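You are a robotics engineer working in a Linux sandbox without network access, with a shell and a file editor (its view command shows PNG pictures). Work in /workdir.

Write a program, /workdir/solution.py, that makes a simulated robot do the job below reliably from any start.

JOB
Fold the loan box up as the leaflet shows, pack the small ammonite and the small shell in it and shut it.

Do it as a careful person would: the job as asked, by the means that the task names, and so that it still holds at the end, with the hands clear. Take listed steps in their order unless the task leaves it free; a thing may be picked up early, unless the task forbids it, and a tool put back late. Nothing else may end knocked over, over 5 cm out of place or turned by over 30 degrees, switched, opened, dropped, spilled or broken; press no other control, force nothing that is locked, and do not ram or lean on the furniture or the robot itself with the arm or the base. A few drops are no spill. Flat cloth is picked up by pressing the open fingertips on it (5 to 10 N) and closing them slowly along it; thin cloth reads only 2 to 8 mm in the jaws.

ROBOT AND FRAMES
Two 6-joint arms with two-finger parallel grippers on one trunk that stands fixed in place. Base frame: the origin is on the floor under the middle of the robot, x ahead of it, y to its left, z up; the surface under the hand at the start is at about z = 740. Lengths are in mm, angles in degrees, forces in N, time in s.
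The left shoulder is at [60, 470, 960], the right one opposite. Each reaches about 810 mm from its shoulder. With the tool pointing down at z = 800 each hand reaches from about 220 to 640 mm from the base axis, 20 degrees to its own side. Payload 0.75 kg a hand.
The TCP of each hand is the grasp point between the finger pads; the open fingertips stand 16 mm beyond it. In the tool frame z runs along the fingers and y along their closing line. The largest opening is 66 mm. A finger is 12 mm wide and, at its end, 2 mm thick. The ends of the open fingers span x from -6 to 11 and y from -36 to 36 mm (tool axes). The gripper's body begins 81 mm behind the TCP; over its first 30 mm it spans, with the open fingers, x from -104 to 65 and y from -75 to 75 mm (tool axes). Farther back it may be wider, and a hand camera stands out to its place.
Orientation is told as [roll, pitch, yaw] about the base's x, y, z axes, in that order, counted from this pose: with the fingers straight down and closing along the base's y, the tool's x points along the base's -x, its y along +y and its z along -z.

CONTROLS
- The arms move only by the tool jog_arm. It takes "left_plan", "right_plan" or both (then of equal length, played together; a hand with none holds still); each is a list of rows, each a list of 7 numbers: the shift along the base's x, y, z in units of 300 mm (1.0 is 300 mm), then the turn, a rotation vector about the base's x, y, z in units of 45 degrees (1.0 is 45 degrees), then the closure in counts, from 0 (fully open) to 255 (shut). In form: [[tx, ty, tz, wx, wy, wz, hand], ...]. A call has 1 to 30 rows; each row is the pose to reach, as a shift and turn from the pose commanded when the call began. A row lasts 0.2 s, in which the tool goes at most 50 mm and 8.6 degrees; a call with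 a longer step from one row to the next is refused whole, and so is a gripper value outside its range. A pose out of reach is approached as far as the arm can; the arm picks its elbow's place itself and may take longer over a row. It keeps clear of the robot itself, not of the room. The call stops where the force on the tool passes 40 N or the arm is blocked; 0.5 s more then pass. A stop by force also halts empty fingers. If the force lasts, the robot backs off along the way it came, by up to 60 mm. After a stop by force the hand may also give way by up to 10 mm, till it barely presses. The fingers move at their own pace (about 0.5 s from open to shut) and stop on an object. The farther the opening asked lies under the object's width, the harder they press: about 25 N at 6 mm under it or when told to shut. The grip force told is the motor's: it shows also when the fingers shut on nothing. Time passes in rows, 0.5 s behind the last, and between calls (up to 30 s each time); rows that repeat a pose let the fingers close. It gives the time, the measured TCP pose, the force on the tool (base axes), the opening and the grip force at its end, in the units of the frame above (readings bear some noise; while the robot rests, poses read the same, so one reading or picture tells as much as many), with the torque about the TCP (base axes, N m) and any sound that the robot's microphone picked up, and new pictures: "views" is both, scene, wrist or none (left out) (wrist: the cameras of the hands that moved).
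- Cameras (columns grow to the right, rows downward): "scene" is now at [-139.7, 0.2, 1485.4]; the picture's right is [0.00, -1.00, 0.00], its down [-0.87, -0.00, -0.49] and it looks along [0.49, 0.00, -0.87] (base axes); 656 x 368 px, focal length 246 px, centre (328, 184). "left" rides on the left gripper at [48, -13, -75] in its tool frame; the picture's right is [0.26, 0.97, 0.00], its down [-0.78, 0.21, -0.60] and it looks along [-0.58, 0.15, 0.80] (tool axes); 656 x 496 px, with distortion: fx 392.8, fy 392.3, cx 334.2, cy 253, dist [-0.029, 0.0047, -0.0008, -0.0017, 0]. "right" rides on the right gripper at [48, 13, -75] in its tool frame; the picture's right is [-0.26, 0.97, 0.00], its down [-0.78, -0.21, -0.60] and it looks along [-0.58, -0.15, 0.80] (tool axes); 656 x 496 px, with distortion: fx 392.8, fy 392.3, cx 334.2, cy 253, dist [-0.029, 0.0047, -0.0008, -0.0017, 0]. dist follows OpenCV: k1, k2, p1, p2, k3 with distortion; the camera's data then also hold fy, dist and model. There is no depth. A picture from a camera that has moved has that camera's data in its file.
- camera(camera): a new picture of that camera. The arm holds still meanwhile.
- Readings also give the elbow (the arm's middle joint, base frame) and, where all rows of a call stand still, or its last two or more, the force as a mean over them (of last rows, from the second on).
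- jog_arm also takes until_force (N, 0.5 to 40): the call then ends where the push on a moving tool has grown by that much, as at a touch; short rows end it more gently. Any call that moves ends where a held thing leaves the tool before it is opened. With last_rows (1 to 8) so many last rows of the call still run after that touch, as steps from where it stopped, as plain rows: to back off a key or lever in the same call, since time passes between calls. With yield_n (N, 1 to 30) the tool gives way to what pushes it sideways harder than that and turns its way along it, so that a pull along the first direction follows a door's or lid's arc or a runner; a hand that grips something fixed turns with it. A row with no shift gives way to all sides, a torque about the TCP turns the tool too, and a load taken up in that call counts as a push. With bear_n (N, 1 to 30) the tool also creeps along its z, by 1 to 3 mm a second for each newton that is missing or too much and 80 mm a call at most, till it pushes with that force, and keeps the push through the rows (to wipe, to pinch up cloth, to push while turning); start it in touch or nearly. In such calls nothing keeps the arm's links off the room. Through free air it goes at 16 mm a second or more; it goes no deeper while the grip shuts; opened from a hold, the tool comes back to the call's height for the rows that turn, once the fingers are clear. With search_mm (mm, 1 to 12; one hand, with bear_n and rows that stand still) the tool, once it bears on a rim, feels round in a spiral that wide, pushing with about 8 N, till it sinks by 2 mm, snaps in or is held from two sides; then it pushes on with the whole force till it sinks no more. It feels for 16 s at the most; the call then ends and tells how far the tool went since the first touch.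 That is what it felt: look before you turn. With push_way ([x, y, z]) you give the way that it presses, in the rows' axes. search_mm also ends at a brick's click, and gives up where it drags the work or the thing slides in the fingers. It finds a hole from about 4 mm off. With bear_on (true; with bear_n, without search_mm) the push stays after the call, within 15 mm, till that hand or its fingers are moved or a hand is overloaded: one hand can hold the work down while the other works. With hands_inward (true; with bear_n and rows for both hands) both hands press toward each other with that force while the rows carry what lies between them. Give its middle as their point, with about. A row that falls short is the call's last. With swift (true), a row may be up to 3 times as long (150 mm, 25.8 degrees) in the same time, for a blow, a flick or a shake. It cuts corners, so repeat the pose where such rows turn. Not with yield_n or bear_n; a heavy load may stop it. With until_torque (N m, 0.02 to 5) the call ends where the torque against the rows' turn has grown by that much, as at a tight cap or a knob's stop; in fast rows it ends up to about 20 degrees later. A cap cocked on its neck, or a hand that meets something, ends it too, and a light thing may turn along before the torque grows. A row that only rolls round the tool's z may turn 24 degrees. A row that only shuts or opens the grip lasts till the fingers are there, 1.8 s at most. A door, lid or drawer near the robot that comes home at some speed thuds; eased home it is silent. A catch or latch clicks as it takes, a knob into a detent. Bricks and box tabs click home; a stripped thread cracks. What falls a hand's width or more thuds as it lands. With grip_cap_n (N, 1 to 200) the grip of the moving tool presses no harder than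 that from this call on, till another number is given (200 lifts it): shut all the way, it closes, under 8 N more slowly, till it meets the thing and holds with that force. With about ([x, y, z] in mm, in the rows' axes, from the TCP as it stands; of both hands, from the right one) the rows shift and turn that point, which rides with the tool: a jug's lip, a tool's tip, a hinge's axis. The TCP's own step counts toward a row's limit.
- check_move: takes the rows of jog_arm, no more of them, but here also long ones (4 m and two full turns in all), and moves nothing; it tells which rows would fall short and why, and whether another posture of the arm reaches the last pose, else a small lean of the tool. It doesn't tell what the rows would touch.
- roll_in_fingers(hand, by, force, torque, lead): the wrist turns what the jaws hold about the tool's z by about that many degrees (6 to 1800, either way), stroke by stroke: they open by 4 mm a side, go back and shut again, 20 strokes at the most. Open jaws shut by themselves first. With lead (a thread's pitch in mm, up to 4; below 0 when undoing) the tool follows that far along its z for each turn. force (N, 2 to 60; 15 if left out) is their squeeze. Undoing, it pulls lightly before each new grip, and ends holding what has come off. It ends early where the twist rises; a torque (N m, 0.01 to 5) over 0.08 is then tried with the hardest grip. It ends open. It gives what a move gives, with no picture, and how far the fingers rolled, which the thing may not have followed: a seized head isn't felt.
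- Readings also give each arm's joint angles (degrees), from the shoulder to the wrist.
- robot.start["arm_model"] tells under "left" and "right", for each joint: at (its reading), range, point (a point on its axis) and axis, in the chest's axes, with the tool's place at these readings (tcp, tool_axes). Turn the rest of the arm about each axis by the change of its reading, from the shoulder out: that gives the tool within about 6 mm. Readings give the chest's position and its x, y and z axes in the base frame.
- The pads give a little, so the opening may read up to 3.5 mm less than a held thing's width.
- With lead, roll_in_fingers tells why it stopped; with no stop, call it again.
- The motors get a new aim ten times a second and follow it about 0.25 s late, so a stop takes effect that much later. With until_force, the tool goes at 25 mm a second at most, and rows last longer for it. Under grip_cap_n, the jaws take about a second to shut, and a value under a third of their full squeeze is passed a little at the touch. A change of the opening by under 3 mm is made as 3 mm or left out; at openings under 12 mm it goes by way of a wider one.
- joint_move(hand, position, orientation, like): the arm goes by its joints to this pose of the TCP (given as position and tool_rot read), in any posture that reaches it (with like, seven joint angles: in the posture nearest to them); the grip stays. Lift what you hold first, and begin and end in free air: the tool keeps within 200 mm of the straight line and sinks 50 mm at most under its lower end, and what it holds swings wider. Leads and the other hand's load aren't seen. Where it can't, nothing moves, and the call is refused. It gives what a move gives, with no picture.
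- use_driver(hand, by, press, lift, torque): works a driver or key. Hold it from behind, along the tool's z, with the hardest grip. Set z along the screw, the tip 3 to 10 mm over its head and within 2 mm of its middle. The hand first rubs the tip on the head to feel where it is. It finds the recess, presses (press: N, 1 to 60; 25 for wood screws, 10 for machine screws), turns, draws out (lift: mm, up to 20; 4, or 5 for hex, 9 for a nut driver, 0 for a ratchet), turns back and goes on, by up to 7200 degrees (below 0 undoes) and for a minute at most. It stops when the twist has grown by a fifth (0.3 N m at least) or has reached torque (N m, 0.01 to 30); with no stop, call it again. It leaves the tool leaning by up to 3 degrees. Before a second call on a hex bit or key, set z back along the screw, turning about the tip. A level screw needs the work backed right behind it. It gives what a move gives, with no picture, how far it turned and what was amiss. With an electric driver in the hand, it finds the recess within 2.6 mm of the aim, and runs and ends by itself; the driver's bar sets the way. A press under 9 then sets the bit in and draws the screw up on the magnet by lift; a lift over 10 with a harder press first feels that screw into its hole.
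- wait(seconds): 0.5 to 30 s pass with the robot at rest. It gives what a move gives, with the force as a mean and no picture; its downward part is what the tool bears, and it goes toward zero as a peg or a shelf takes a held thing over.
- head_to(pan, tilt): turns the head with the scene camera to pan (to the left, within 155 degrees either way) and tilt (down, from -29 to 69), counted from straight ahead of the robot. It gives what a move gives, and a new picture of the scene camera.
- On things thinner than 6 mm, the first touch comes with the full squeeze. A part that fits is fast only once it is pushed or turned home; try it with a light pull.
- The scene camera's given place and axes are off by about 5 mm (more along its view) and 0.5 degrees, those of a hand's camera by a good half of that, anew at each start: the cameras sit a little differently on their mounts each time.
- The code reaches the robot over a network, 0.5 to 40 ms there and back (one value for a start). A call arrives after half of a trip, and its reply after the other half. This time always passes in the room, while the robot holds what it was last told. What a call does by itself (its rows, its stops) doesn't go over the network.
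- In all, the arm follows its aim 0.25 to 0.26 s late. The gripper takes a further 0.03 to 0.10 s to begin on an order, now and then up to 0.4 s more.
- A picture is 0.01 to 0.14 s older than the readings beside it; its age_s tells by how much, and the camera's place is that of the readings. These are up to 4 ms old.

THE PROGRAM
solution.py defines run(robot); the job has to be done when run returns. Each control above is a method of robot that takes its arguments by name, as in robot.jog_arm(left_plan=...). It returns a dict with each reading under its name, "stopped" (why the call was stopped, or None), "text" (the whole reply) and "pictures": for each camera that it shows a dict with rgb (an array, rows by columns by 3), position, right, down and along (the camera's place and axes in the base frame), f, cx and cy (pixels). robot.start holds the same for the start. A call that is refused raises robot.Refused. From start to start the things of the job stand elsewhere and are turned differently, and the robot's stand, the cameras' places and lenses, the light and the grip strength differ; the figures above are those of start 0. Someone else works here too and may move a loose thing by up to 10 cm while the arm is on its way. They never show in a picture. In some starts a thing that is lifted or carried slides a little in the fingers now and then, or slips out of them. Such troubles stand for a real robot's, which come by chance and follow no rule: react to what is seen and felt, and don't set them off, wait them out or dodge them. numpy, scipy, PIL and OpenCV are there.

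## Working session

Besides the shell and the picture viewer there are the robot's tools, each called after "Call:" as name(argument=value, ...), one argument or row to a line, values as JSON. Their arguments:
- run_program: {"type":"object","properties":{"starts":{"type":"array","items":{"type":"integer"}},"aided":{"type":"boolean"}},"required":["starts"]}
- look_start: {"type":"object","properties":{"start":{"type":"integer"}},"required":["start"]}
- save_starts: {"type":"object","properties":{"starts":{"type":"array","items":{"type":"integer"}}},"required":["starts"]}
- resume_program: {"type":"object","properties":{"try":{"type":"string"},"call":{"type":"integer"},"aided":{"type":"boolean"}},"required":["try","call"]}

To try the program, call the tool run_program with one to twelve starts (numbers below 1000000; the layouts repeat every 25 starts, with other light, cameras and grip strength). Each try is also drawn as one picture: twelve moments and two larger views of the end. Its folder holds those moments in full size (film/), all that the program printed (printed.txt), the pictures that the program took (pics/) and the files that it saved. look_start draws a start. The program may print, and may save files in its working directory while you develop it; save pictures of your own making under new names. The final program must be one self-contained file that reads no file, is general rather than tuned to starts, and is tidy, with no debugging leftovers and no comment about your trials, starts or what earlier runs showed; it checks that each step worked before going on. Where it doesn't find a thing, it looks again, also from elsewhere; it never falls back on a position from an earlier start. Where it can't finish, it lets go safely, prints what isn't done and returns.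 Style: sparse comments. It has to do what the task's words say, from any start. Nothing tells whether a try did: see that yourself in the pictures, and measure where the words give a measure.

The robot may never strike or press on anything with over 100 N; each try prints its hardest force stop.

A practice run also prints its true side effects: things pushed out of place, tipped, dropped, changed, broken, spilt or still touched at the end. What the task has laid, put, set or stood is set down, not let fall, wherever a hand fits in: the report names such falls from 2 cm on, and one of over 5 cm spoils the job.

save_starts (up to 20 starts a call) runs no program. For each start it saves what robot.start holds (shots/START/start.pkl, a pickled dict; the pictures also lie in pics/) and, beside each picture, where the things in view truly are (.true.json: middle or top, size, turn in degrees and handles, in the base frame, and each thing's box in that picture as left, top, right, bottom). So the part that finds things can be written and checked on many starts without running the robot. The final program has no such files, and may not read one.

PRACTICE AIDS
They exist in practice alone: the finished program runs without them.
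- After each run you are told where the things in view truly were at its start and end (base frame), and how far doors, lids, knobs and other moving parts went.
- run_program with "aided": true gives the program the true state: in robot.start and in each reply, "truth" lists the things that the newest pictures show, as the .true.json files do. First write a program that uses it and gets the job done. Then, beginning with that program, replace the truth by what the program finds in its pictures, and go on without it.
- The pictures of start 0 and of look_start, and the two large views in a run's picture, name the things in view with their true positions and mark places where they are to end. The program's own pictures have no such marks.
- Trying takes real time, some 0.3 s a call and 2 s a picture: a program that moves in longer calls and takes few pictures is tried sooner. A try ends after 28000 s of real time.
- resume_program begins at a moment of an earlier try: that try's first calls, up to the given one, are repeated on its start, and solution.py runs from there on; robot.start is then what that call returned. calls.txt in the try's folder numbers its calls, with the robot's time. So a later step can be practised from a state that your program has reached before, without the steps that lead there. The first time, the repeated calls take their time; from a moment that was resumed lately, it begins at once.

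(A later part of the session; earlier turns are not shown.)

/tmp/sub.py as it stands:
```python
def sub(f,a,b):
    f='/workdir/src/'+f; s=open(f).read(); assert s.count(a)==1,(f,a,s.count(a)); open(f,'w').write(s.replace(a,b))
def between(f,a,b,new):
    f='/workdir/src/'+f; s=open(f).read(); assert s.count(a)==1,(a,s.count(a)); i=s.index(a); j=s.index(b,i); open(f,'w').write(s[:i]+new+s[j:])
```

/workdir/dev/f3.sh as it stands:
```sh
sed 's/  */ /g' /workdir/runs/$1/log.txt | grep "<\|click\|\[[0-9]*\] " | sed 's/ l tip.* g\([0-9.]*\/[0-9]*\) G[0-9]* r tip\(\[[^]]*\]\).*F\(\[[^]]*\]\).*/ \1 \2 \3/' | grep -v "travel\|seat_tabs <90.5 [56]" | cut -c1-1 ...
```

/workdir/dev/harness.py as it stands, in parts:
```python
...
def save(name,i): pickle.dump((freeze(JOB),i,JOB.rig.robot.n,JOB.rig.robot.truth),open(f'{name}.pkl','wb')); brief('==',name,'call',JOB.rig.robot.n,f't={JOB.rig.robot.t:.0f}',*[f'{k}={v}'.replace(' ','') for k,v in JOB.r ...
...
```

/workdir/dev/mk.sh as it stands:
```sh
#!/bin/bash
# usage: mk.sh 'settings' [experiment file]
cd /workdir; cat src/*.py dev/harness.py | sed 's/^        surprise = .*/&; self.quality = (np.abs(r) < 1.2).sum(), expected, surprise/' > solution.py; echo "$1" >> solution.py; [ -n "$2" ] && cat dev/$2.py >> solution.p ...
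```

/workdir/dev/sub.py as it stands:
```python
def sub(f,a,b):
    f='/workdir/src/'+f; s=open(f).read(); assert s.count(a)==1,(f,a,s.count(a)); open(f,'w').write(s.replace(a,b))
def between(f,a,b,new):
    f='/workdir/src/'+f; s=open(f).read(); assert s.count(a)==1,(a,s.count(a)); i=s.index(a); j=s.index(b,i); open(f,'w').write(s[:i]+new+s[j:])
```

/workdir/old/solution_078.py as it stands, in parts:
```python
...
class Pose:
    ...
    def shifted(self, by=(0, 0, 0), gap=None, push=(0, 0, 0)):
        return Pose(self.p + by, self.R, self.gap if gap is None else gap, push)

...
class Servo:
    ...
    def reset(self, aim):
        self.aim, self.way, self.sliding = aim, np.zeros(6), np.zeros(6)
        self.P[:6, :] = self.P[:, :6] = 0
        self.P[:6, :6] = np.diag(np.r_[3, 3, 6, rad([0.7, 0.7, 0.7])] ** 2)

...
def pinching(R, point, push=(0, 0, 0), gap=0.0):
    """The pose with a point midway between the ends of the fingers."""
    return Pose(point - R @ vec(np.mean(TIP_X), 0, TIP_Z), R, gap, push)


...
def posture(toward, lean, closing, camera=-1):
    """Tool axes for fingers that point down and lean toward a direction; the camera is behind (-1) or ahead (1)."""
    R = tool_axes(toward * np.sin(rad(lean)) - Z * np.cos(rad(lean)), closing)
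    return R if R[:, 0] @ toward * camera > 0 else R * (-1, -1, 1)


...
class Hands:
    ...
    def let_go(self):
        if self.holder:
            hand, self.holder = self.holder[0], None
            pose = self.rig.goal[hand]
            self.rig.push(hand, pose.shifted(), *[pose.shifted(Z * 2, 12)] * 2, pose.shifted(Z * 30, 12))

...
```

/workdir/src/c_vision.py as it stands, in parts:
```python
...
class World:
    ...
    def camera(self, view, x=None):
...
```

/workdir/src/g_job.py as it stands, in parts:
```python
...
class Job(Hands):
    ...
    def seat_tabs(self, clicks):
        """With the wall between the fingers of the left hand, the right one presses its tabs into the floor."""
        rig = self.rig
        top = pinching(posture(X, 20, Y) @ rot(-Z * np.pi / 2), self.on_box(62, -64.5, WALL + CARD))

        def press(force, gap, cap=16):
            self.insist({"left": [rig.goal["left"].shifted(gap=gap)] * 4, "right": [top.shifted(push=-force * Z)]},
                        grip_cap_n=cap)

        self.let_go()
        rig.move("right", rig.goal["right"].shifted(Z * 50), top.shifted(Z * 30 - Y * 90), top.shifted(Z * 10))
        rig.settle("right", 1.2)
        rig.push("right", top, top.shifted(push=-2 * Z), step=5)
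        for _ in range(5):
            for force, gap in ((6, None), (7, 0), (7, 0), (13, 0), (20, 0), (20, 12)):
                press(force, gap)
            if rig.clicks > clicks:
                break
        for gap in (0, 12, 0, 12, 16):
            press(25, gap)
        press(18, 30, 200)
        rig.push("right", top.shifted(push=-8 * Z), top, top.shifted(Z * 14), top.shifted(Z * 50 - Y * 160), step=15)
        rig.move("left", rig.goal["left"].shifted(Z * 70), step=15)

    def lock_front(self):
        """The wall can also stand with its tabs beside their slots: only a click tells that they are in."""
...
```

```bash
cd /workdir; cp old/solution_078.py solution.py; dev/f3.sh 079_start111; grep "== s6" runs/079_start111/log.txt;  awk '/== s5/,/== s7/' runs/079_start111/log.txt | grep " see"
```

```text
 [260] stopped in row 3 (left hand): the held thing left the tool; the commanded pose is now the measured one
 264 insist top=38 <90.4 38.2 116.9 tab 25.4,8.5 G10.2> 21.8/0 [ 0.7 47.7 4. ] [ 3.3 3.6 26.9]
 265 insist top=59 inner=120 NS=88 FS=88 <90.5 59.4 120.0 tab 6.3,2.1 G14.1> 8.5/0 [ 0.7 47.6 4.1] [ 1.8 2.8 24.8]
 266 let_go <90.5 59.8 119.7 tab 6.2,2.0 G14.6> r tip[ 0.4 44.1 36.5] e[ 0.2 -2.9 1.4] F[-2.1 -1.7 -2.4] g12.2/12 G0
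 273 insist <90.5 60.4 119.1 tab 6.3,2.0 G14.3> 8.5/0 [ 63.5 -65.4 53.3] [2.5 1.2 9.4]
 274 insist <90.5 60.5 118.9 tab 6.4,1.9 G14.6> 8.5/0 [ 63.5 -65.5 53.3] [ 0.5 -0.2 12.4]
 275 insist top=61 <90.5 60.6 118.9 tab 6.3,1.9 G14.5> 8.5/0 [ 63.5 -65.5 53.3] [-0.8 -0.8 11.9]
 276 insist <90.5 60.8 118.7 tab 6.3,1.9 G14.7> 8.5/0 [ 63.6 -65.6 53.1] [-0.1 -2.4 18.2]
 277 insist inner=118 <90.5 61.6 117.9 tab 6.3,1.8 G14.4> 8.5/0 [ 63.9 -65.2 52.8] [-1. 1.2 24.1]
 278 insist top=71 inner=102 box=(391,4,178) <90.5 70.6 102.3 tab 12.6,1.2 G10.5> 13.6/12 [ 64.1 -64.8 52. ] [-1.2 0.3 23.8]
 279 insist <90.5 70.3 103.1 tab 12.1,1.2 G9.8> 13.3/12 [ 63.5 -64.7 52.3] [ 1.9 -0.7 12.7]
 280 insist inner=110 <90.0 70.6 109.5 tab 6.2,0.9 G15.5> 8.5/0 [ 63.5 -65.1 52.4] [-0.1 -1.1 11.1]
 281 insist <90.0 70.6 109.5 tab 6.2,0.9 G15.5> 8.5/0 [ 63.5 -65.1 52.4] [ 0.8 -1. 11.5]
 282 insist <90.0 70.6 109.5 tab 6.2,0.9 G15.3> 8.5/0 [ 63.8 -65.1 52.2] [ 0. -0.9 17.3]
 283 insist <90.0 71.3 108.9 tab 6.2,0.8 G15.3> 8.5/0 [ 64. -65.2 52. ] [-0.7 -0.5 26.3]
 [284] heard: click, click
 284 insist top=85 inner=95 <90.0 84.7 94.7 tab 7.2,-0.7 G1.1> 11.6/12 [ 63.7 -64.6 50.6] [-0.8 -0.3 22.5]
 285 insist <90.0 85.9 94.7 tab 6.2,-0.8 G20.2> 8.5/0 [ 63.9 -64.6 50.3] [-1.2 -2.2 30.3]
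 286 insist top=90 inner=91 <90.4 89.7 90.9 tab 6.2,-1.3 G0.0> 12.6/12 [ 64. -64. 50.] [-1.4 -3.2 30.6]
 287 insist box=(390,2,177) <90.4 89.8 90.8 tab 6.2,-1.3 G18.2> 8.5/0 [ 64. -63.9 49.9] [-1.4 -2.9 28.8]
 288 insist <90.5 89.8 90.8 tab 6.2,-1.3 G0.5> 11.6/12 [ 64. -64. 50.] [-0.6 -2.3 31.9]
 289 insist <90.5 89.8 90.8 tab 6.2,-1.3 G0.1> 15.6/16 [ 64. -64. 50.] [-0.4 -2. 32.1]
 290 insist <90.5 89.8 90.7 tab 6.2,-1.3 G0.0> 29.6/30 [ 63.7 -63.7 50.1] [ 0.6 1.5 20. ]
 291 seat_tabs front=89 top=88 <89.4 88.4 90.8 tab 7.4,-1.0 G0.0> r tip[57.6 95.8 99.3] e[ 0.1 0.3 -2.8] F[-1.3 -2.8 -1. ] g0.3/0 G0
 292 seat_tabs <89.4 88.4 90.8 tab 7.4,-1.0 G0.1> l tip[-45.9 -66.8 76.4] e[-0.8 -1.1 -1.6] F[ 0.4 1.2 -1.5] g29.6/30 G0
== s6 call 241 t=547
 see226 l 30 ok 261 260 0 box[-9.8  3.2] 0.4 FBE=89~3(86)
 see241 l 30 ok 207 218 1 box[-10.4   2.5] 0.4 front=42~1(42) inner=19~3(20) FBE=90~3(86)
 see251 l 30 ok 210 220 1 box[-10.4   2.4] 0.4 front=19~1(21) top=8~4(3) inner=54~5(57) FBE=90~3(86)
 see294 l 30 ok 263 262 1 box[-9.9  3.7] -0.4 front=93~10(89) FBE=91~3(86)
 see296 l 30 ok 219 216 1 box[-10.7   3.3] -0.5 front=92~5(89) FBE=91~3(86)
```

```bash
cd /workdir; awk '{printf "%d:%.1f%s ", $1, $2-p, ($4=="jog_arm"?"":substr($4,1,1)); p=$2}' runs/078_start111/calls.txt | tr ' ' '\n' | sed -n 232,300p | tr '\n' ' '; echo; echo; awk '{printf "%d:%.1f%s ", $1, $2-p, ($4=="jog_arm"?"":substr($4,1,1)); p=$2}' runs/079_start111/calls.txt | tr ' ' '\n' | sed -n 240,296p | tr '\n' ' '
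```

```text
232:4.8 233:1.0 234:5.1 235:1.6 236:1.5 237:5.6 238:5.5w 239:3.2 240:0.9 241:4.4 242:0.0c 243:5.1 244:1.7 245:2.0 246:3.3 247:5.5w 248:1.6 249:1.3 250:1.4 251:4.1 252:0.1c 253:5.1 254:1.8 255:1.9 256:1.8 257:1.5 258:1.6 259:1.5 260:1.4 261:1.1 262:1.7 263:1.0 264:1.7 265:5.8 266:1.9 267:4.0 268:0.7 269:0.8 270:0.7 271:0.8 272:1.1 273:1.3 274:1.4 275:1.3 276:1.4 277:1.3 278:1.4 279:2.0 280:1.1 281:1.4 282:1.3 283:1.4 284:1.3 285:1.3 286:1.4 287:1.3 288:1.6 289:1.3 290:1.6 291:1.3 292:3.4 293:1.5 294:4.4 295:0.0c 296:3.3 297:0.0c 298:2.2 299:7.0 300:1.2 

240:4.3 241:0.1c 242:4.9 243:1.8 244:1.7 245:3.4 246:5.5w 247:1.6 248:1.3 249:1.4 250:4.3 251:0.1c 252:5.2 253:1.8 254:1.7 255:2.0 256:1.5 257:1.6 258:1.5 259:1.9 260:2.5 261:1.2 262:1.0 263:0.9 264:1.8 265:6.0 266:1.9 267:4.0 268:0.7 269:0.9 270:0.7 271:0.8 272:1.1 273:1.4 274:1.3 275:1.4 276:1.3 277:1.4 278:1.3 279:1.4 280:1.3 281:1.4 282:1.3 283:1.4 284:1.3 285:1.4 286:1.3 287:1.6 288:1.3 289:1.4 290:1.3 291:3.4 292:1.6 293:4.5 294:0.1c 295:3.3 296:0.0c 
```

```bash
cd /workdir; cat > solution.py <<'E'
def run(robot):
    r=robot.start
    print({k:r[k] for k in r if k.endswith(('contact_force','finger_gap','t_position'))})
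    for c in ('right','left'): r=robot.camera(camera=c)
    print([(t['name'],t.get('now')) for t in r['truth'] if 'wall' in t['name']])
E
```

```text
(no output)
```

Call:
resume_program(
  try="078_start111",
  call=289,
  aided=true,
)

```text
start 111: the program ran to its end; ended at 645 s after 2 calls; force stops 0; side effects: loan box is still touched; loan box roll is still touched; loan box inner is still touched; picture: runs/080_start111/film.png
truly, at the start (base frame, mm): loan box middle [257.0, -97.0, 741.0], turned 170.0 degrees; small ammonite middle [329.0, 214.0, 751.0], turned 16.0 degrees; loan box inside top [256.0, -99.0, 743.0], turned 170.0 degrees; small shell middle [422.0, 246.0, 751.0], turned -40.0 degrees; loan box front wall middle [272.0, -5.0, 741.0], turned to -0.0 degrees (shut 90.0, open 0.0); loan box left side middle [361.0, -115.0, 741.0], turned to -0.0 degrees (shut 90.0, open 0.0); loan box wall top middle [277.0, 23.0, 741.0], turned to -0.0 degrees (shut 90.0, open 0.0); loan box left front ear middle [377.0, -21.0, 741.0], turned to -0.0 degrees (shut 90.0, open 0.0); loan box inner wall middle [281.0, 50.0, 741.0], turned to -0.0 degrees (shut 90.0, open 0.0); loan box back wall middle [241.0, -190.0, 741.0], turned to -0.0 degrees (shut 90.0, open 0.0); loan box left back ear middle [346.0, -207.0, 741.0], turned to 0.0 degrees (shut 90.0, open 0.0); loan box lid middle [227.0, -277.0, 741.0], turned to -0.0 degrees (shut 90.0, open 0.0); loan box left lid wing middle [320.0, -296.0, 741.0], turned to 0.0 degrees (shut 90.0, open 0.0); box leaflet middle [607.0, -61.0, 873.0], turned -93.0 degrees; loan box lid flap middle [213.0, -360.0, 741.0], turned to 0.0 degrees (shut 90.0, open 0.0)
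truly, at the end (base frame, mm): loan box middle [385.0, 2.0, 742.0], turned 179.0 degrees; small ammonite middle [331.0, 268.0, 751.0], turned 16.0 degrees; small shell middle [422.0, 246.0, 751.0], turned -40.0 degrees; loan box right front ear middle [334.0, 69.0, 767.0], turned to 90.1 degrees (shut 90.0, open 0.0); loan box front wall middle [387.0, 71.0, 766.0], turned to 90.6 degrees (shut 90.0, open 0.0); loan box inner wall middle [386.0, 64.0, 767.0], turned to 97.7 degrees (shut 90.0, open 0.0); loan box wall top middle [386.0, 68.0, 791.0], turned to 81.8 degrees (shut 90.0, open 0.0); loan box left side middle [467.0, 1.0, 766.0], turned to 88.9 degrees (shut 90.0, open 0.0); loan box right side middle [303.0, 4.0, 766.0], turned to 88.9 degrees (shut 90.0, open 0.0); loan box back wall middle [383.0, -91.0, 742.0], turned to -0.0 degrees (shut 90.0, open 0.0); box leaflet middle [612.0, -60.0, 873.0], turned -92.0 degrees; loan box lid middle [381.0, -180.0, 742.0], turned to -0.0 degrees (shut 90.0, open 0.0); loan box left lid wing middle [476.0, -185.0, 742.0], turned to 0.2 degrees (shut 90.0, open 0.0); loan box right lid wing middle [286.0, -181.0, 742.0], turned to 0.1 degrees (shut 90.0, open 0.0)
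truly, parts that move: loan box front wall turns from 90 (shut) to 0 (open) degrees: -0 at the start, -0.7 to 90.9 on the way, 90.6 at the end; loan box left side turns from 90 (shut) to 0 (open) degrees: -0 at the start, -0 to 139.2 on the way, 88.9 at the end; loan box wall top turns from 90 (shut) to 0 (open) degrees: -0 at the start, -0.1 to 81.8 on the way, 81.8 at the end; loan box left front ear turns from 90 (shut) to 0 (open) degrees: -0 at the start, -9.7 to 145.9 on the way, 90.1 at the end; loan box inner wall turns from 90 (shut) to 0 (open) degrees: -0 at the start, -0 to 120.1 on the way, 97.7 at the end; loan box back wall turns from 90 (shut) to 0 (open) degrees: -0 at the start, -1.5 to 1.1 on the way, -0 at the end; loan box left back ear turns from 90 (shut) to 0 (open) degrees: 0 at the start, -9.7 to 147.2 on the way, 85.8 at the end; loan box lid turns from 90 (shut) to 0 (open) degrees: -0 at the start, -0.2 to 1.9 on the way, -0 at the end
{'left_position': [429.7, 61.1, 761.4], 'left_contact_force': [0.2, 0.6, 1.1], 'left_finger_gap': 11.6, 'right_position': [310.9, 81.4, 810.3], 'right_contact_force': [2.0, 0.3, 18.5], 'right_finger_gap': 0.0}
[('loan box front wall', 90.6), ('loan box inner wall', 97.7), ('loan box wall top', 81.8), ('loan box back wall', -0.0)]
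```

Call:
resume_program(
  try="079_start111",
  call=288,
  aided=true,
)

```text
start 111: the program ran to its end; ended at 636 s after 2 calls; force stops 0; side effects: loan box front is still touched; loan box roll is still touched; picture: runs/081_start111/film.png
truly, at the start (base frame, mm): loan box middle [257.0, -97.0, 741.0], turned 170.0 degrees; small ammonite middle [329.0, 214.0, 751.0], turned 16.0 degrees; loan box inside top [256.0, -99.0, 743.0], turned 170.0 degrees; small shell middle [422.0, 246.0, 751.0], turned -40.0 degrees; loan box front wall middle [272.0, -5.0, 741.0], turned to -0.0 degrees (shut 90.0, open 0.0); loan box left side middle [361.0, -115.0, 741.0], turned to -0.0 degrees (shut 90.0, open 0.0); loan box wall top middle [277.0, 23.0, 741.0], turned to -0.0 degrees (shut 90.0, open 0.0); loan box left front ear middle [377.0, -21.0, 741.0], turned to -0.0 degrees (shut 90.0, open 0.0); loan box inner wall middle [281.0, 50.0, 741.0], turned to -0.0 degrees (shut 90.0, open 0.0); loan box back wall middle [241.0, -190.0, 741.0], turned to -0.0 degrees (shut 90.0, open 0.0); loan box left back ear middle [346.0, -207.0, 741.0], turned to 0.0 degrees (shut 90.0, open 0.0); loan box lid middle [227.0, -277.0, 741.0], turned to -0.0 degrees (shut 90.0, open 0.0); loan box left lid wing middle [320.0, -296.0, 741.0], turned to 0.0 degrees (shut 90.0, open 0.0); box leaflet middle [607.0, -61.0, 873.0], turned -93.0 degrees; loan box lid flap middle [213.0, -360.0, 741.0], turned to 0.0 degrees (shut 90.0, open 0.0)
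truly, at the end (base frame, mm): loan box middle [390.0, 2.0, 742.0], turned 177.0 degrees; small ammonite middle [330.0, 269.0, 751.0], turned 11.0 degrees; small shell middle [422.0, 246.0, 751.0], turned -40.0 degrees; loan box right front ear middle [340.0, 70.0, 766.0], turned to 90.0 degrees (shut 90.0, open 0.0); loan box inner wall middle [393.0, 65.0, 766.0], turned to 90.8 degrees (shut 90.0, open 0.0); loan box front wall middle [393.0, 71.0, 766.0], turned to 90.5 degrees (shut 90.0, open 0.0); loan box wall top middle [393.0, 67.0, 790.0], turned to 89.8 degrees (shut 90.0, open 0.0); loan box left side middle [472.0, -1.0, 766.0], turned to 89.2 degrees (shut 90.0, open 0.0); loan box right side middle [308.0, 6.0, 766.0], turned to 89.2 degrees (shut 90.0, open 0.0); loan box back wall middle [386.0, -91.0, 742.0], turned to -0.0 degrees (shut 90.0, open 0.0); box leaflet middle [616.0, -60.0, 873.0], turned -91.0 degrees; loan box lid middle [381.0, -180.0, 742.0], turned to 0.0 degrees (shut 90.0, open 0.0); loan box left lid wing middle [477.0, -187.0, 742.0], turned to 0.2 degrees (shut 90.0, open 0.0); loan box right lid wing middle [286.0, -178.0, 742.0], turned to 0.1 degrees (shut 90.0, open 0.0)
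truly, parts that move: loan box front wall turns from 90 (shut) to 0 (open) degrees: -0 at the start, -2.9 to 90.8 on the way, 90.5 at the end; loan box left side turns from 90 (shut) to 0 (open) degrees: -0 at the start, -0 to 136.3 on the way, 89.2 at the end; loan box wall top turns from 90 (shut) to 0 (open) degrees: -0 at the start, -0.1 to 89.8 on the way, 89.8 at the end; loan box left front ear turns from 90 (shut) to 0 (open) degrees: -0 at the start, -3.7 to 147.1 on the way, 90 at the end; loan box inner wall turns from 90 (shut) to 0 (open) degrees: -0 at the start, -0 to 120 on the way, 90.8 at the end; loan box back wall turns from 90 (shut) to 0 (open) degrees: -0 at the start, -1.2 to 0.2 on the way, -0 at the end; loan box left back ear turns from 90 (shut) to 0 (open) degrees: 0 at the start, -3.7 to 147.1 on the way, 85.8 at the end; loan box lid turns from 90 (shut) to 0 (open) degrees: -0 at the start, -0 to 1.6 on the way, 0 at the end
{'left_position': [440.6, 59.2, 770.1], 'left_contact_force': [0.2, 0.8, 1.1], 'left_finger_gap': 11.6, 'right_position': [315.6, 83.6, 809.4], 'right_contact_force': [0.1, 1.8, 31.1], 'right_finger_gap': 0.0}
[('loan box inner wall', 90.8), ('loan box front wall', 90.5), ('loan box wall top', 89.8), ('loan box back wall', -0.0)]
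```

```bash
cd /workdir; cp old/solution_078.py solution.py; python3 - <<'E'
from PIL import Image
import glob
M=Image.new('RGB',(656*2,496*2))
for j,t in enumerate(('080','081')):
  for i,c in enumerate(('right','left')):
    M.paste(Image.open(sorted(glob.glob(f'runs/{t}_start111/pics/*_{c}.png'))[-1]),(656*i,496*j))
M.save('m.png')
E
```

```text
(no output)
```

View /workdir/m.png

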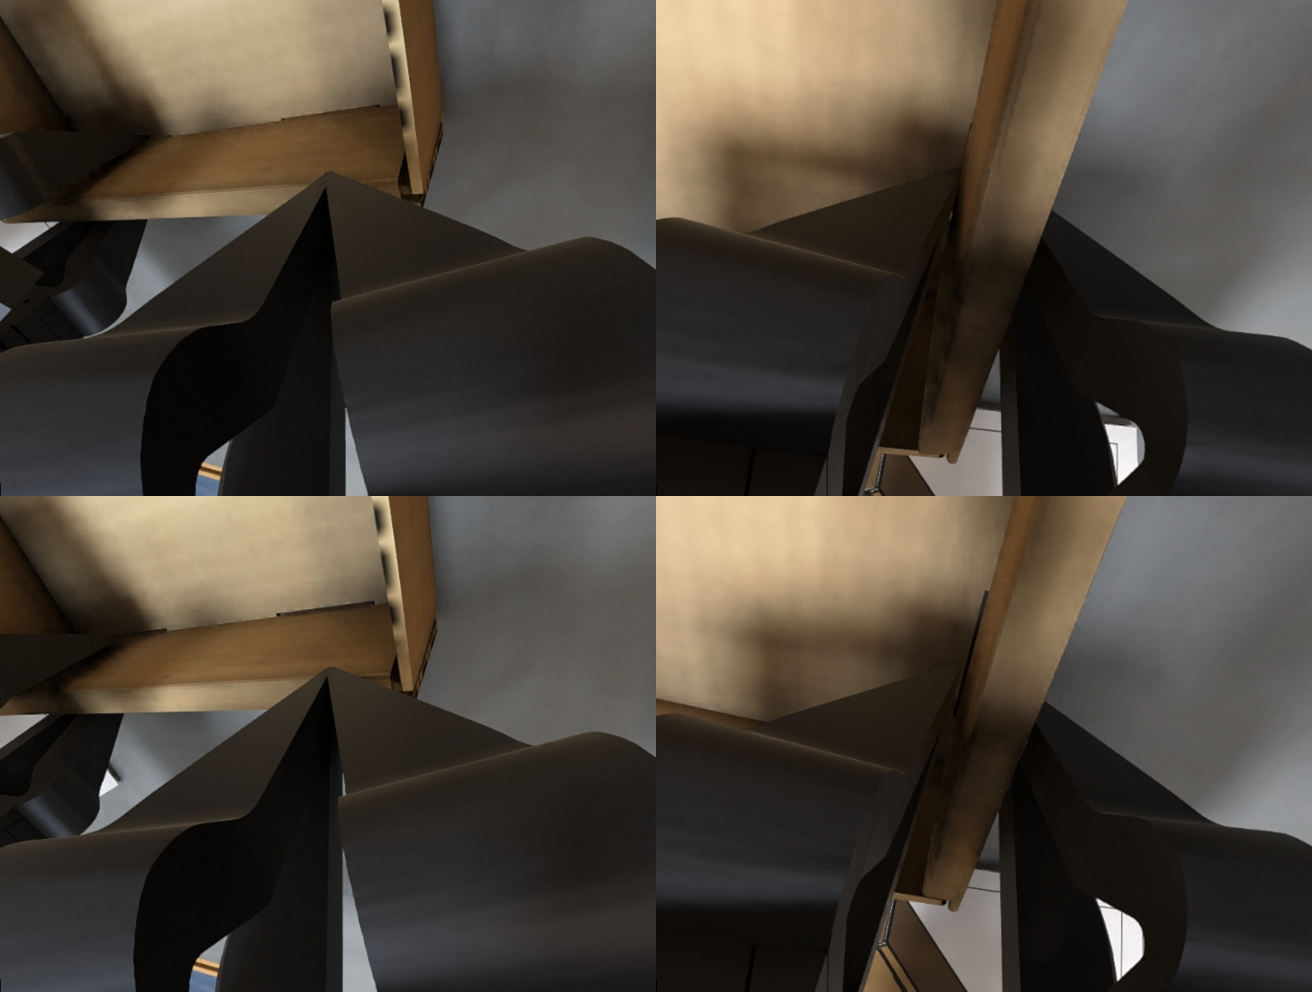

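```bash
cd /workdir; cmp solution.py old/solution_078.py && diff -r src old/src_078 && echo intact; python3 - <<'E'
exec(open('/workdir/dev/sub.py').read())
sub('g_job.py','''        rig = self.rig
        top = pinching(posture(X, 20, Y)''','''        rig, trim = self.rig, 0.0
        top = pinching(posture(X, 20, Y)''')
sub('g_job.py','''            self.insist({"left": [rig.goal["left"].shifted(gap=gap)] * 4, "right": [top.shifted(push=-force * Z)]},
                        grip_cap_n=cap)
''','''            nonlocal trim
            self.insist({"left": [rig.goal["left"].shifted(gap=gap)] * 4,
                         "right": [top.shifted(push=-(force + trim) * Z)]}, grip_cap_n=cap)
            excess = rig.reply["right_contact_force"][2] - force  # The joints' friction makes this 2 to 8 N.
            trim = np.clip(trim + np.clip(excess, 2, 8) - excess, -12, 12)
''')
E
cat > dev/e82.py <<'E'
def experiment(J):
    plain=J.insist; count=[0]
    def insist(paths,**k):
        if 'right' in paths:
            count[0]+=1
            if count[0]==7:
                s=J.rig.servo['right']; s.reset((s.aim[0]-5*Z,s.aim[1]))
        return plain(paths,**k)
    J.insist=insist
    J.let_go(); J.lock_front(); del J.insist; save('s7',7)
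E
dev/mk.sh "$(cat dev/T); FROM='071_start*/s6'" e82
```

```text
intact
```

Call:
resume_program(
  try="071_start71",
  call=248,
  aided=true,
)

```text
start 71: the program ran to its end; ended at 659 s after 61 calls; force stops 0; side effects: none; picture: runs/082_start71/film.png
truly, at the start (base frame, mm): loan box middle [311.0, -139.0, 741.0], turned -170.0 degrees; small ammonite middle [502.0, 131.0, 751.0], turned 180.0 degrees; loan box inside top [312.0, -141.0, 743.0], turned -170.0 degrees; small shell middle [288.0, 142.0, 751.0], turned 12.0 degrees; loan box back wall middle [328.0, -231.0, 741.0], turned to -0.0 degrees (shut 90.0, open 0.0); loan box left side middle [416.0, -121.0, 741.0], turned to -0.0 degrees (shut 90.0, open 0.0); loan box front wall middle [295.0, -47.0, 741.0], turned to -0.0 degrees (shut 90.0, open 0.0); loan box right side middle [207.0, -157.0, 741.0], turned to -0.0 degrees (shut 90.0, open 0.0); loan box left back ear middle [432.0, -212.0, 741.0], turned to 0.0 degrees (shut 90.0, open 0.0); loan box wall top middle [290.0, -19.0, 741.0], turned to -0.0 degrees (shut 90.0, open 0.0); loan box right back ear middle [223.0, -249.0, 741.0], turned to 0.0 degrees (shut 90.0, open 0.0); loan box left front ear middle [399.0, -27.0, 741.0], turned to -0.0 degrees (shut 90.0, open 0.0); loan box inner wall middle [286.0, 8.0, 741.0], turned to 0.0 degrees (shut 90.0, open 0.0); loan box lid middle [343.0, -318.0, 741.0], turned to -0.0 degrees (shut 90.0, open 0.0); loan box left lid wing middle [437.0, -305.0, 741.0], turned to 0.0 degrees (shut 90.0, open 0.0); loan box right lid wing middle [250.0, -338.0, 741.0], turned to 0.0 degrees (shut 90.0, open 0.0)
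truly, at the end (base frame, mm): loan box middle [377.0, 3.0, 742.0], turned -179.0 degrees; small ammonite middle [408.0, 273.0, 751.0], turned 180.0 degrees; loan box inside top [377.0, 2.0, 743.0], turned -179.0 degrees; small shell middle [315.0, 270.0, 751.0], turned 11.0 degrees; loan box right back ear middle [324.0, -65.0, 766.0], turned to 86.8 degrees (shut 90.0, open 0.0); loan box right side middle [295.0, 1.0, 766.0], turned to 89.2 degrees (shut 90.0, open 0.0); loan box back wall middle [379.0, -90.0, 742.0], turned to -0.1 degrees (shut 90.0, open 0.0); loan box right lid wing middle [286.0, -184.0, 742.0], turned to 0.1 degrees (shut 90.0, open 0.0); loan box left back ear middle [433.0, -63.0, 766.0], turned to 85.8 degrees (shut 90.0, open 0.0); loan box lid middle [381.0, -179.0, 742.0], turned to 0.1 degrees (shut 90.0, open 0.0); loan box wall top middle [375.0, 69.0, 791.0], turned to 87.9 degrees (shut 90.0, open 0.0); loan box inner wall middle [375.0, 66.0, 767.0], turned to 91.2 degrees (shut 90.0, open 0.0); loan box front wall middle [375.0, 73.0, 766.0], turned to 89.4 degrees (shut 90.0, open 0.0); loan box left side middle [459.0, 5.0, 766.0], turned to 89.2 degrees (shut 90.0, open 0.0); loan box lid flap middle [383.0, -263.0, 742.0], turned to 0.0 degrees (shut 90.0, open 0.0); loan box left lid wing middle [476.0, -180.0, 742.0], turned to 0.1 degrees (shut 90.0, open 0.0)
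truly, parts that move: loan box back wall turns from 90 (shut) to 0 (open) degrees: -0 at the start, -0.2 to 0.1 on the way, -0.1 at the end; loan box left side turns from 90 (shut) to 0 (open) degrees: -0 at the start, -0 to 89.2 on the way, 89.2 at the end; loan box front wall turns from 90 (shut) to 0 (open) degrees: -0 at the start, -0 to 90.6 on the way, 89.4 at the end; loan box right side turns from 90 (shut) to 0 (open) degrees: -0 at the start, -0 to 89.2 on the way, 89.2 at the end; loan box left back ear turns from 90 (shut) to 0 (open) degrees: 0 at the start, 0 to 86 on the way, 85.8 at the end; loan box wall top turns from 90 (shut) to 0 (open) degrees: -0 at the start, -0 to 89.4 on the way, 87.9 at the end; loan box right back ear turns from 90 (shut) to 0 (open) degrees: 0 at the start, 0 to 86.9 on the way, 86.8 at the end; loan box left front ear turns from 90 (shut) to 0 (open) degrees: -0 at the start, -0 to 94.1 on the way, 89.6 at the end
== s7 call 309 t=659
```

```bash
cd /workdir; cat src/*.py > solution.py; dev/f3.sh $(ls runs | tail -1)
```

```text
 280 insist front=91 top=58 inner=121 NS=88 FS=88 <90.6 57.5 121.1 tab 6.9,2.2 G14.4> 8.8/0 [ 1.1 50.9 4.2] [ 0.2 -0. 21.3]
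 281 let_go top=60 box=(376,1,-180) <90.5 59.6 119.8 tab 6.3,2.0 G16.4> r tip[-0.3 50.4 34.1] e[-1. 1.8 -0.9] F[-2.3 -1.4 -1.8] g12.1/12 G0
 284 seat_tabs inner=119 <90.5 60.1 119.3 tab 6.4,2.0 G16.4> r tip[ 61.5 -63.7 53. ] e[-0.4 0.7 0.9] F[0.8 4.3 6.8] g0.0/0 G25
 285 insist <90.5 60.3 119.2 tab 6.3,2.0 G15.7> 8.4/0 [ 61.6 -63.8 52.9] [ 0.6 -1.7 12.3]
 286 insist <90.5 60.4 119.0 tab 6.4,2.0 G16.1> 8.4/0 [ 61.6 -63.7 52.9] [ 1.8 2.6 10.1]
 287 insist <90.5 60.5 119.0 tab 6.3,1.9 G16.1> 8.4/0 [ 61.6 -63.7 52.9] [ 1.3 2.9 10.8]
 288 insist <90.5 60.7 118.8 tab 6.3,1.9 G15.9> 8.4/0 [ 61.7 -63.9 52.8] [ 0.4 -2.1 19. ]
 289 insist <90.5 61.4 118.1 tab 6.3,1.9 G16.3> 8.4/0 [ 61.7 -63.9 52.6] [ 0.4 -0.7 23.9]
 290 insist top=72 inner=99 <89.9 72.4 99.3 tab 13.7,1.3 G12.5> 13.9/12 [ 61.6 -63.7 51.4] [ 1. -1.6 24.7]
 [291] stopped in row 4 (left hand): the held thing left the tool; the commanded pose is now the measured one
 291 insist top=70 inner=106 box=(377,-1,-180) <89.9 69.6 106.3 tab 9.9,1.2 G1.0> 11.9/12 [ 61.5 -61.7 52.3] [ 0.8 -0.4 3.3]
 292 insist inner=108 box=(378,3,-178) <89.7 69.5 107.5 tab 8.9,1.2 G0.6> 11.9/12 [ 61.7 -63.5 52.2] [0.5 3.8 4.7]
 293 insist inner=111 <90.0 69.5 110.6 tab 6.2,1.0 G19.0> 8.4/0 [ 62.1 -64.2 52.4] [ 1.7 4.7 10.1]
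 294 insist <90.0 69.5 110.6 tab 6.2,1.0 G19.0> 8.4/0 [ 62.2 -64.2 52.4] [1.1 3.1 9.7]
 295 insist <90.0 69.6 110.5 tab 6.2,1.0 G18.8> 8.4/0 [ 62.2 -64.4 52.3] [-0.5 -0. 17.9]
 296 insist <90.0 69.7 110.4 tab 6.2,1.0 G19.3> 8.4/0 [ 62.3 -64.6 52.1] [-0.9 -1.7 24.2]
 [297] heard: click, click
 297 insist top=83 inner=96 <90.0 82.6 96.5 tab 7.4,-0.4 G0.1> 12.3/12 [ 62.7 -63.9 50.8] [-1. -0.5 21.8]
 298 insist <90.3 84.1 96.4 tab 6.2,-0.6 G14.1> 8.8/0 [ 62.7 -63.7 50.5] [-0.9 2.1 25.8]
 299 insist top=88 inner=92 <90.5 88.3 92.3 tab 6.2,-1.2 G0.0> 11.7/12 [ 62.6 -63.4 49.8] [-1.4 -1.8 28.2]
 300 insist <90.3 88.7 91.9 tab 6.2,-1.2 G20.0> 8.6/0 [ 62.5 -63.6 49.8] [-2.2 -1.4 27.3]
 301 insist <90.3 89.3 91.3 tab 6.2,-1.2 G0.0> 12.5/12 [ 62.6 -63.6 49.8] [-1.2 -1. 27. ]
 302 insist <90.3 89.4 91.2 tab 6.2,-1.3 G0.1> 15.4/16 [ 62.6 -63.6 49.8] [-0.9 -1.4 26.9]
 303 insist <90.4 89.4 91.1 tab 6.3,-1.3 G0.0> 30.6/30 [ 62.5 -63.3 49.8] [-0.1 3.9 21.3]
 304 seat_tabs front=89 <89.4 87.9 91.2 tab 7.5,-1.0 G0.1> r tip[ 63.2 94. 104. ] e[-0.1 -1.5 1.9] F[-0.8 -3.2 -0.8] g0.0/0 G26
 305 seat_tabs <89.4 87.9 91.2 tab 7.5,-1.0 G0.1> l tip[-43.7 -68.5 75. ] e[ 1.2 -2.7 -3. ] F[-0.3 -0.7 -1.5] g30.6/30 G0
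```

```bash
cd /workdir; cat src/*.py > solution.py; python3 -m py_compile solution.py; awk 'length>120' solution.py | wc -l; cp -r src old/src_083; cp solution.py old/solution_083.py; grep -n "print\|open(\|pickle\|truth" solution.py; head -22 solution.py; grep -n "#" solution.py | grep -v -- "-----"
```

```text
0
1746:        print(f"Stopped: {trouble}. Not done: " + "; ".join(name for name, _ in steps) + ".")
"""Folds the loan box, packs the two fossils and shuts it. Lengths in mm, forces in N."""
import re
from contextlib import contextmanager, suppress

import cv2
import numpy as np
from scipy.ndimage import map_coordinates
from scipy.spatial.transform import Rotation

TABLE = 740.0
HANDS = ("left", "right")
X, Y, Z = np.eye(3)
rad, deg = np.radians, np.degrees


class Trouble(Exception):
    """A step cannot be finished."""


def vec(*v):
    return np.array(v, float)

112:# Box frame: origin in the middle of the floor panel, x to its near side, y to its lid.
244:        # Warmth is how much redder than the grey mat a pixel is, whatever its brightness.
317:# The state: errors of each arm (joints, foot, camera mount), of the scene camera, the box's pose, its hinges,
318:# and a small error of the camera that is new for each picture.
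561:STIFFNESS = vec(110, 240, 220, 30, 90, 20)  # N m per radian
592:        # The covariance of aim, friction, sag and trim.
1511:            excess = rig.reply["right_contact_force"][2] - force  # The joints' friction makes this 2 to 8 N.
```

Call:
run_program(
  starts=[103,123,124,125,126,127,129,130,131,132,134,135],
)

```text
start 103: the program ran to its end; ended at 1229 s after 562 calls; force stops 0; side effects: none; picture: runs/083_start103/film.png
truly, at the start (base frame, mm): loan box middle [355.0, -44.0, 741.0], turned 139.0 degrees; small ammonite middle [650.0, -152.0, 751.0], turned -87.0 degrees; loan box inside top [354.0, -45.0, 743.0], turned 139.0 degrees; small shell middle [574.0, 100.0, 751.0], turned 157.0 degrees; loan box right front ear middle [338.0, 97.0, 741.0], turned to -0.0 degrees (shut 90.0, open 0.0); loan box left back ear middle [374.0, -184.0, 741.0], turned to 0.0 degrees (shut 90.0, open 0.0); loan box left lid wing middle [306.0, -246.0, 741.0], turned to 0.0 degrees (shut 90.0, open 0.0); loan box right side middle [275.0, 26.0, 741.0], turned to -0.0 degrees (shut 90.0, open 0.0); loan box left side middle [436.0, -114.0, 741.0], turned to -0.0 degrees (shut 90.0, open 0.0); loan box wall top middle [435.0, 48.0, 741.0], turned to -0.0 degrees (shut 90.0, open 0.0); loan box back wall middle [294.0, -115.0, 741.0], turned to -0.0 degrees (shut 90.0, open 0.0); loan box front wall middle [417.0, 27.0, 741.0], turned to -0.0 degrees (shut 90.0, open 0.0); loan box inner wall middle [453.0, 68.0, 741.0], turned to 0.0 degrees (shut 90.0, open 0.0); loan box lid middle [236.0, -182.0, 741.0], turned to 0.0 degrees (shut 90.0, open 0.0); loan box lid flap middle [181.0, -245.0, 741.0], turned to 0.0 degrees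 (shut 90.0, open 0.0); loan box right back ear middle [214.0, -45.0, 741.0], turned to 0.0 degrees (shut 90.0, open 0.0)
truly, at the end (base frame, mm): loan box middle [359.0, -1.0, 741.0], turned 179.0 degrees; box leaflet middle [632.0, -460.0, 873.0], turned -136.0 degrees; loan box wall top middle [360.0, 65.0, 791.0], turned to 88.1 degrees (shut 90.0, open 0.0); loan box right front ear middle [307.0, 66.0, 766.0], turned to 89.6 degrees (shut 90.0, open 0.0); loan box front wall middle [360.0, 69.0, 766.0], turned to 89.4 degrees (shut 90.0, open 0.0); loan box back wall middle [357.0, -71.0, 766.0], turned to 87.4 degrees (shut 90.0, open 0.0); loan box inner wall middle [360.0, 62.0, 767.0], turned to 91.1 degrees (shut 90.0, open 0.0); loan box lid flap middle [360.0, 57.0, 770.0], turned to 87.0 degrees (shut 90.0, open 0.0)
truly, parts that move: loan box right front ear turns from 90 (shut) to 0 (open) degrees: -0 at the start, -12.9 to 150.1 on the way, 89.6 at the end; loan box left back ear turns from 90 (shut) to 0 (open) degrees: 0 at the start, -3.9 to 148 on the way, 89.4 at the end; loan box left lid wing turns from 90 (shut) to 0 (open) degrees: 0 at the start, 0 to 161.3 on the way, 93.7 at the end; loan box right side turns from 90 (shut) to 0 (open) degrees: -0 at the start, -0 to 140.7 on the way, 89.2 at the end; loan box left side turns from 90 (shut) to 0 (open) degrees: -0 at the start, -0 to 136.4 on the way, 89.2 at the end; loan box wall top turns from 90 (shut) to 0 (open) degrees: -0 at the start, -0.1 to 89.7 on the way, 88.1 at the end; loan box back wall turns from 90 (shut) to 0 (open) degrees: -0 at the start, -3 to 90.5 on the way, 87.4 at the end; loan box front wall turns from 90 (shut) to 0 (open) degrees: -0 at the start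, -3 to 90.7 on the way, 89.4 at the end

start 123: the program ran to its end; ended at 1173 s after 550 calls; force stops 0; side effects: none; picture: runs/083_start123/film.png
truly, at the start (base frame, mm): loan box middle [358.0, -119.0, 741.0], turned -156.0 degrees; small ammonite middle [390.0, 88.0, 751.0], turned 67.0 degrees; loan box inside top [358.0, -120.0, 743.0], turned -156.0 degrees; small shell middle [515.0, 119.0, 751.0], turned 16.0 degrees; loan box inner wall middle [296.0, 17.0, 741.0], turned to 0.0 degrees (shut 90.0, open 0.0); loan box wall top middle [308.0, -8.0, 741.0], turned to -0.0 degrees (shut 90.0, open 0.0); loan box left front ear middle [415.0, 11.0, 741.0], turned to -0.0 degrees (shut 90.0, open 0.0); loan box front wall middle [319.0, -33.0, 741.0], turned to -0.0 degrees (shut 90.0, open 0.0); loan box back wall middle [396.0, -204.0, 741.0], turned to -0.0 degrees (shut 90.0, open 0.0); loan box right back ear middle [299.0, -248.0, 741.0], turned to 0.0 degrees (shut 90.0, open 0.0); loan box right side middle [261.0, -163.0, 741.0], turned to -0.0 degrees (shut 90.0, open 0.0); loan box lid middle [433.0, -285.0, 741.0], turned to -0.0 degrees (shut 90.0, open 0.0); loan box left back ear middle [493.0, -160.0, 741.0], turned to 0.0 degrees (shut 90.0, open 0.0); loan box right lid wing middle [347.0, -327.0, 741.0], turned to 0.0 degrees (shut 90.0, open 0.0); loan box left side middle [454.0, -75.0, 741.0], turned to -0.0 degrees (shut 90.0, open 0.0); loan box right front ear middle [222.0, -76.0, 741.0], turned to -0.0 degrees (shut 90.0, open 0.0)
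truly, at the end (base frame, mm): loan box middle [347.0, 109.0, 741.0], turned -179.0 degrees; girdle plate middle [420.0, 628.0, 801.0], turned 0.0 degrees; loan box wall top middle [346.0, 175.0, 791.0], turned to 88.2 degrees (shut 90.0, open 0.0); girdle plate middle [420.0, 673.0, 801.0], turned 0.0 degrees; loan box right front ear middle [293.0, 174.0, 766.0], turned to 89.6 degrees (shut 90.0, open 0.0); loan box front wall middle [346.0, 178.0, 766.0], turned to 89.4 degrees (shut 90.0, open 0.0); loan box inner wall middle [346.0, 171.0, 767.0], turned to 91.0 degrees (shut 90.0, open 0.0); loan box lid flap middle [346.0, 166.0, 770.0], turned to 87.0 degrees (shut 90.0, open 0.0); girdle holder middle [420.0, 650.0, 750.0], turned -90.0 degrees; skull middle [265.0, 702.0, 752.0], turned -90.0 degrees; loan box lid middle [347.0, 101.0, 790.0], turned to 92.6 degrees (shut 90.0, open 0.0); loan box right side middle [265.0, 108.0, 766.0], turned to 89.2 degrees (shut 90.0, open 0.0); loan box right lid wing middle [271.0, 103.0, 772.0], turned to 93.7 degrees (shut 90.0, open 0.0); loan box left side middle [428.0, 109.0, 766.0], turned to 89.2 degrees (shut 90.0, open 0.0); loan box right back ear middle [293.0, 42.0, 766.0], turned to 89.4 degrees (shut 90.0, open 0.0); loan box back wall middle [347.0, 38.0, 766.0], turned to 87.4 degrees (shut 90.0, open 0.0)
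truly, parts that move: loan box inner wall turns from 90 (shut) to 0 (open) degrees: 0 at the start, 0 to 120.1 on the way, 91 at the end; loan box wall top turns from 90 (shut) to 0 (open) degrees: -0 at the start, -0.1 to 89.8 on the way, 88.2 at the end; loan box left front ear turns from 90 (shut) to 0 (open) degrees: -0 at the start, -1.1 to 146.8 on the way, 89.6 at the end; loan box front wall turns from 90 (shut) to 0 (open) degrees: -0 at the start, -1.5 to 90.9 on the way, 89.4 at the end; loan box back wall turns from 90 (shut) to 0 (open) degrees: -0 at the start, -2.8 to 90.5 on the way, 87.4 at the end; loan box right back ear turns from 90 (shut) to 0 (open) degrees: 0 at the start, -17.2 to 149.3 on the way, 89.4 at the end; loan box right side turns from 90 (shut) to 0 (open) degrees: -0 at the start, -0 to 142.3 on the way, 89.2 at the end; loan box lid turns from 90 (shut) to 0 (open) degrees: -0 at the start, -0.1 to 92.7 on the way, 92.6 at the end

start 124: the program ran to its end; ended at 1036 s after 454 calls; force stops 0; side effects: none; picture: runs/083_start124/film.png
truly, at the start (base frame, mm): loan box middle [358.0, 67.0, 741.0], turned -165.0 degrees; small ammonite middle [508.0, 311.0, 751.0], turned -34.0 degrees; loan box inside top [358.0, 66.0, 743.0], turned -165.0 degrees; small shell middle [267.0, 336.0, 751.0], turned -38.0 degrees; loan box right side middle [255.0, 39.0, 741.0], turned to -0.0 degrees (shut 90.0, open 0.0); loan box right back ear middle [280.0, -51.0, 741.0], turned to 0.0 degrees (shut 90.0, open 0.0); loan box back wall middle [382.0, -23.0, 741.0], turned to -0.0 degrees (shut 90.0, open 0.0); loan box right front ear middle [230.0, 131.0, 741.0], turned to -0.0 degrees (shut 90.0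, open 0.0); loan box front wall middle [333.0, 158.0, 741.0], turned to -0.0 degrees (shut 90.0, open 0.0); loan box right lid wing middle [314.0, -137.0, 741.0], turned to 0.0 degrees (shut 90.0, open 0.0); loan box lid middle [405.0, -109.0, 741.0], turned to -0.0 degrees (shut 90.0, open 0.0); loan box wall top middle [326.0, 185.0, 741.0], turned to -0.0 degrees (shut 90.0, open 0.0); loan box left side middle [460.0, 95.0, 741.0], turned to -0.0 degrees (shut 90.0, open 0.0); loan box left back ear middle [484.0, 5.0, 741.0], turned to 0.0 degrees (shut 90.0, open 0.0); loan box inner wall middle [319.0, 211.0, 741.0], turned to 0.0 degrees (shut 90.0, open 0.0); loan box left front ear middle [435.0, 187.0, 741.0], turned to -0.0 degrees (shut 90.0, open 0.0)
truly, at the end (base frame, mm): loan box middle [348.0, 115.0, 741.0], turned -180.0 degrees; loan box wall top middle [348.0, 181.0, 791.0], turned to 87.9 degrees (shut 90.0, open 0.0); loan box right front ear middle [296.0, 181.0, 766.0], turned to 89.6 degrees (shut 90.0, open 0.0); loan box front wall middle [348.0, 185.0, 766.0], turned to 89.4 degrees (shut 90.0, open 0.0); loan box inner wall middle [348.0, 178.0, 767.0], turned to 91.3 degrees (shut 90.0, open 0.0); loan box lid flap middle [348.0, 173.0, 770.0], turned to 87.0 degrees (shut 90.0, open 0.0); loan box lid middle [348.0, 108.0, 790.0], turned to 92.6 degrees (shut 90.0, open 0.0); loan box right side middle [266.0, 115.0, 766.0], turned to 89.2 degrees (shut 90.0, open 0.0); loan box right lid wing middle [272.0, 111.0, 772.0], turned to 91.6 degrees (shut 90.0, open 0.0); loan box left side middle [430.0, 116.0, 766.0], turned to 89.2 degrees (shut 90.0, open 0.0); girdle plate middle [420.0, 778.0, 801.0], turned 0.0 degrees; loan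 box right back ear middle [294.0, 49.0, 766.0], turned to 89.4 degrees (shut 90.0, open 0.0); loan box back wall middle [349.0, 45.0, 766.0], turned to 87.4 degrees (shut 90.0, open 0.0); girdle plate middle [420.0, 823.0, 801.0], turned 0.0 degrees; girdle holder middle [420.0, 800.0, 750.0], turned -90.0 degrees
truly, parts that move: loan box right side turns from 90 (shut) to 0 (open) degrees: -0 at the start, -0 to 141.7 on the way, 89.2 at the end; loan box right back ear turns from 90 (shut) to 0 (open) degrees: 0 at the start, -14.9 to 150.1 on the way, 89.4 at the end; loan box back wall turns from 90 (shut) to 0 (open) degrees: -0 at the start, -1.3 to 90.5 on the way, 87.4 at the end; loan box right front ear turns from 90 (shut) to 0 (open) degrees: -0 at the start, -15 to 150 on the way, 89.6 at the end; loan box front wall turns from 90 (shut) to 0 (open) degrees: -0 at the start, -1.5 to 90.7 on the way, 89.4 at the end; loan box right lid wing turns from 90 (shut) to 0 (open) degrees: 0 at the start, 0 to 157 on the way, 91.6 at the end; loan box lid turns from 90 (shut) to 0 (open) degrees: -0 at the start, -0.2 to 92.6 on the way, 92.6 at the end; loan box wall top turns from 90 (shut) to 0 (open) degrees: -0 at the start, -0.1 to 89.5 on the way, 87.9 at the end

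start 125: the program ran to its end; ended at 1146 s after 504 calls; force stops 0; side effects: none; picture: runs/083_start125/film.png
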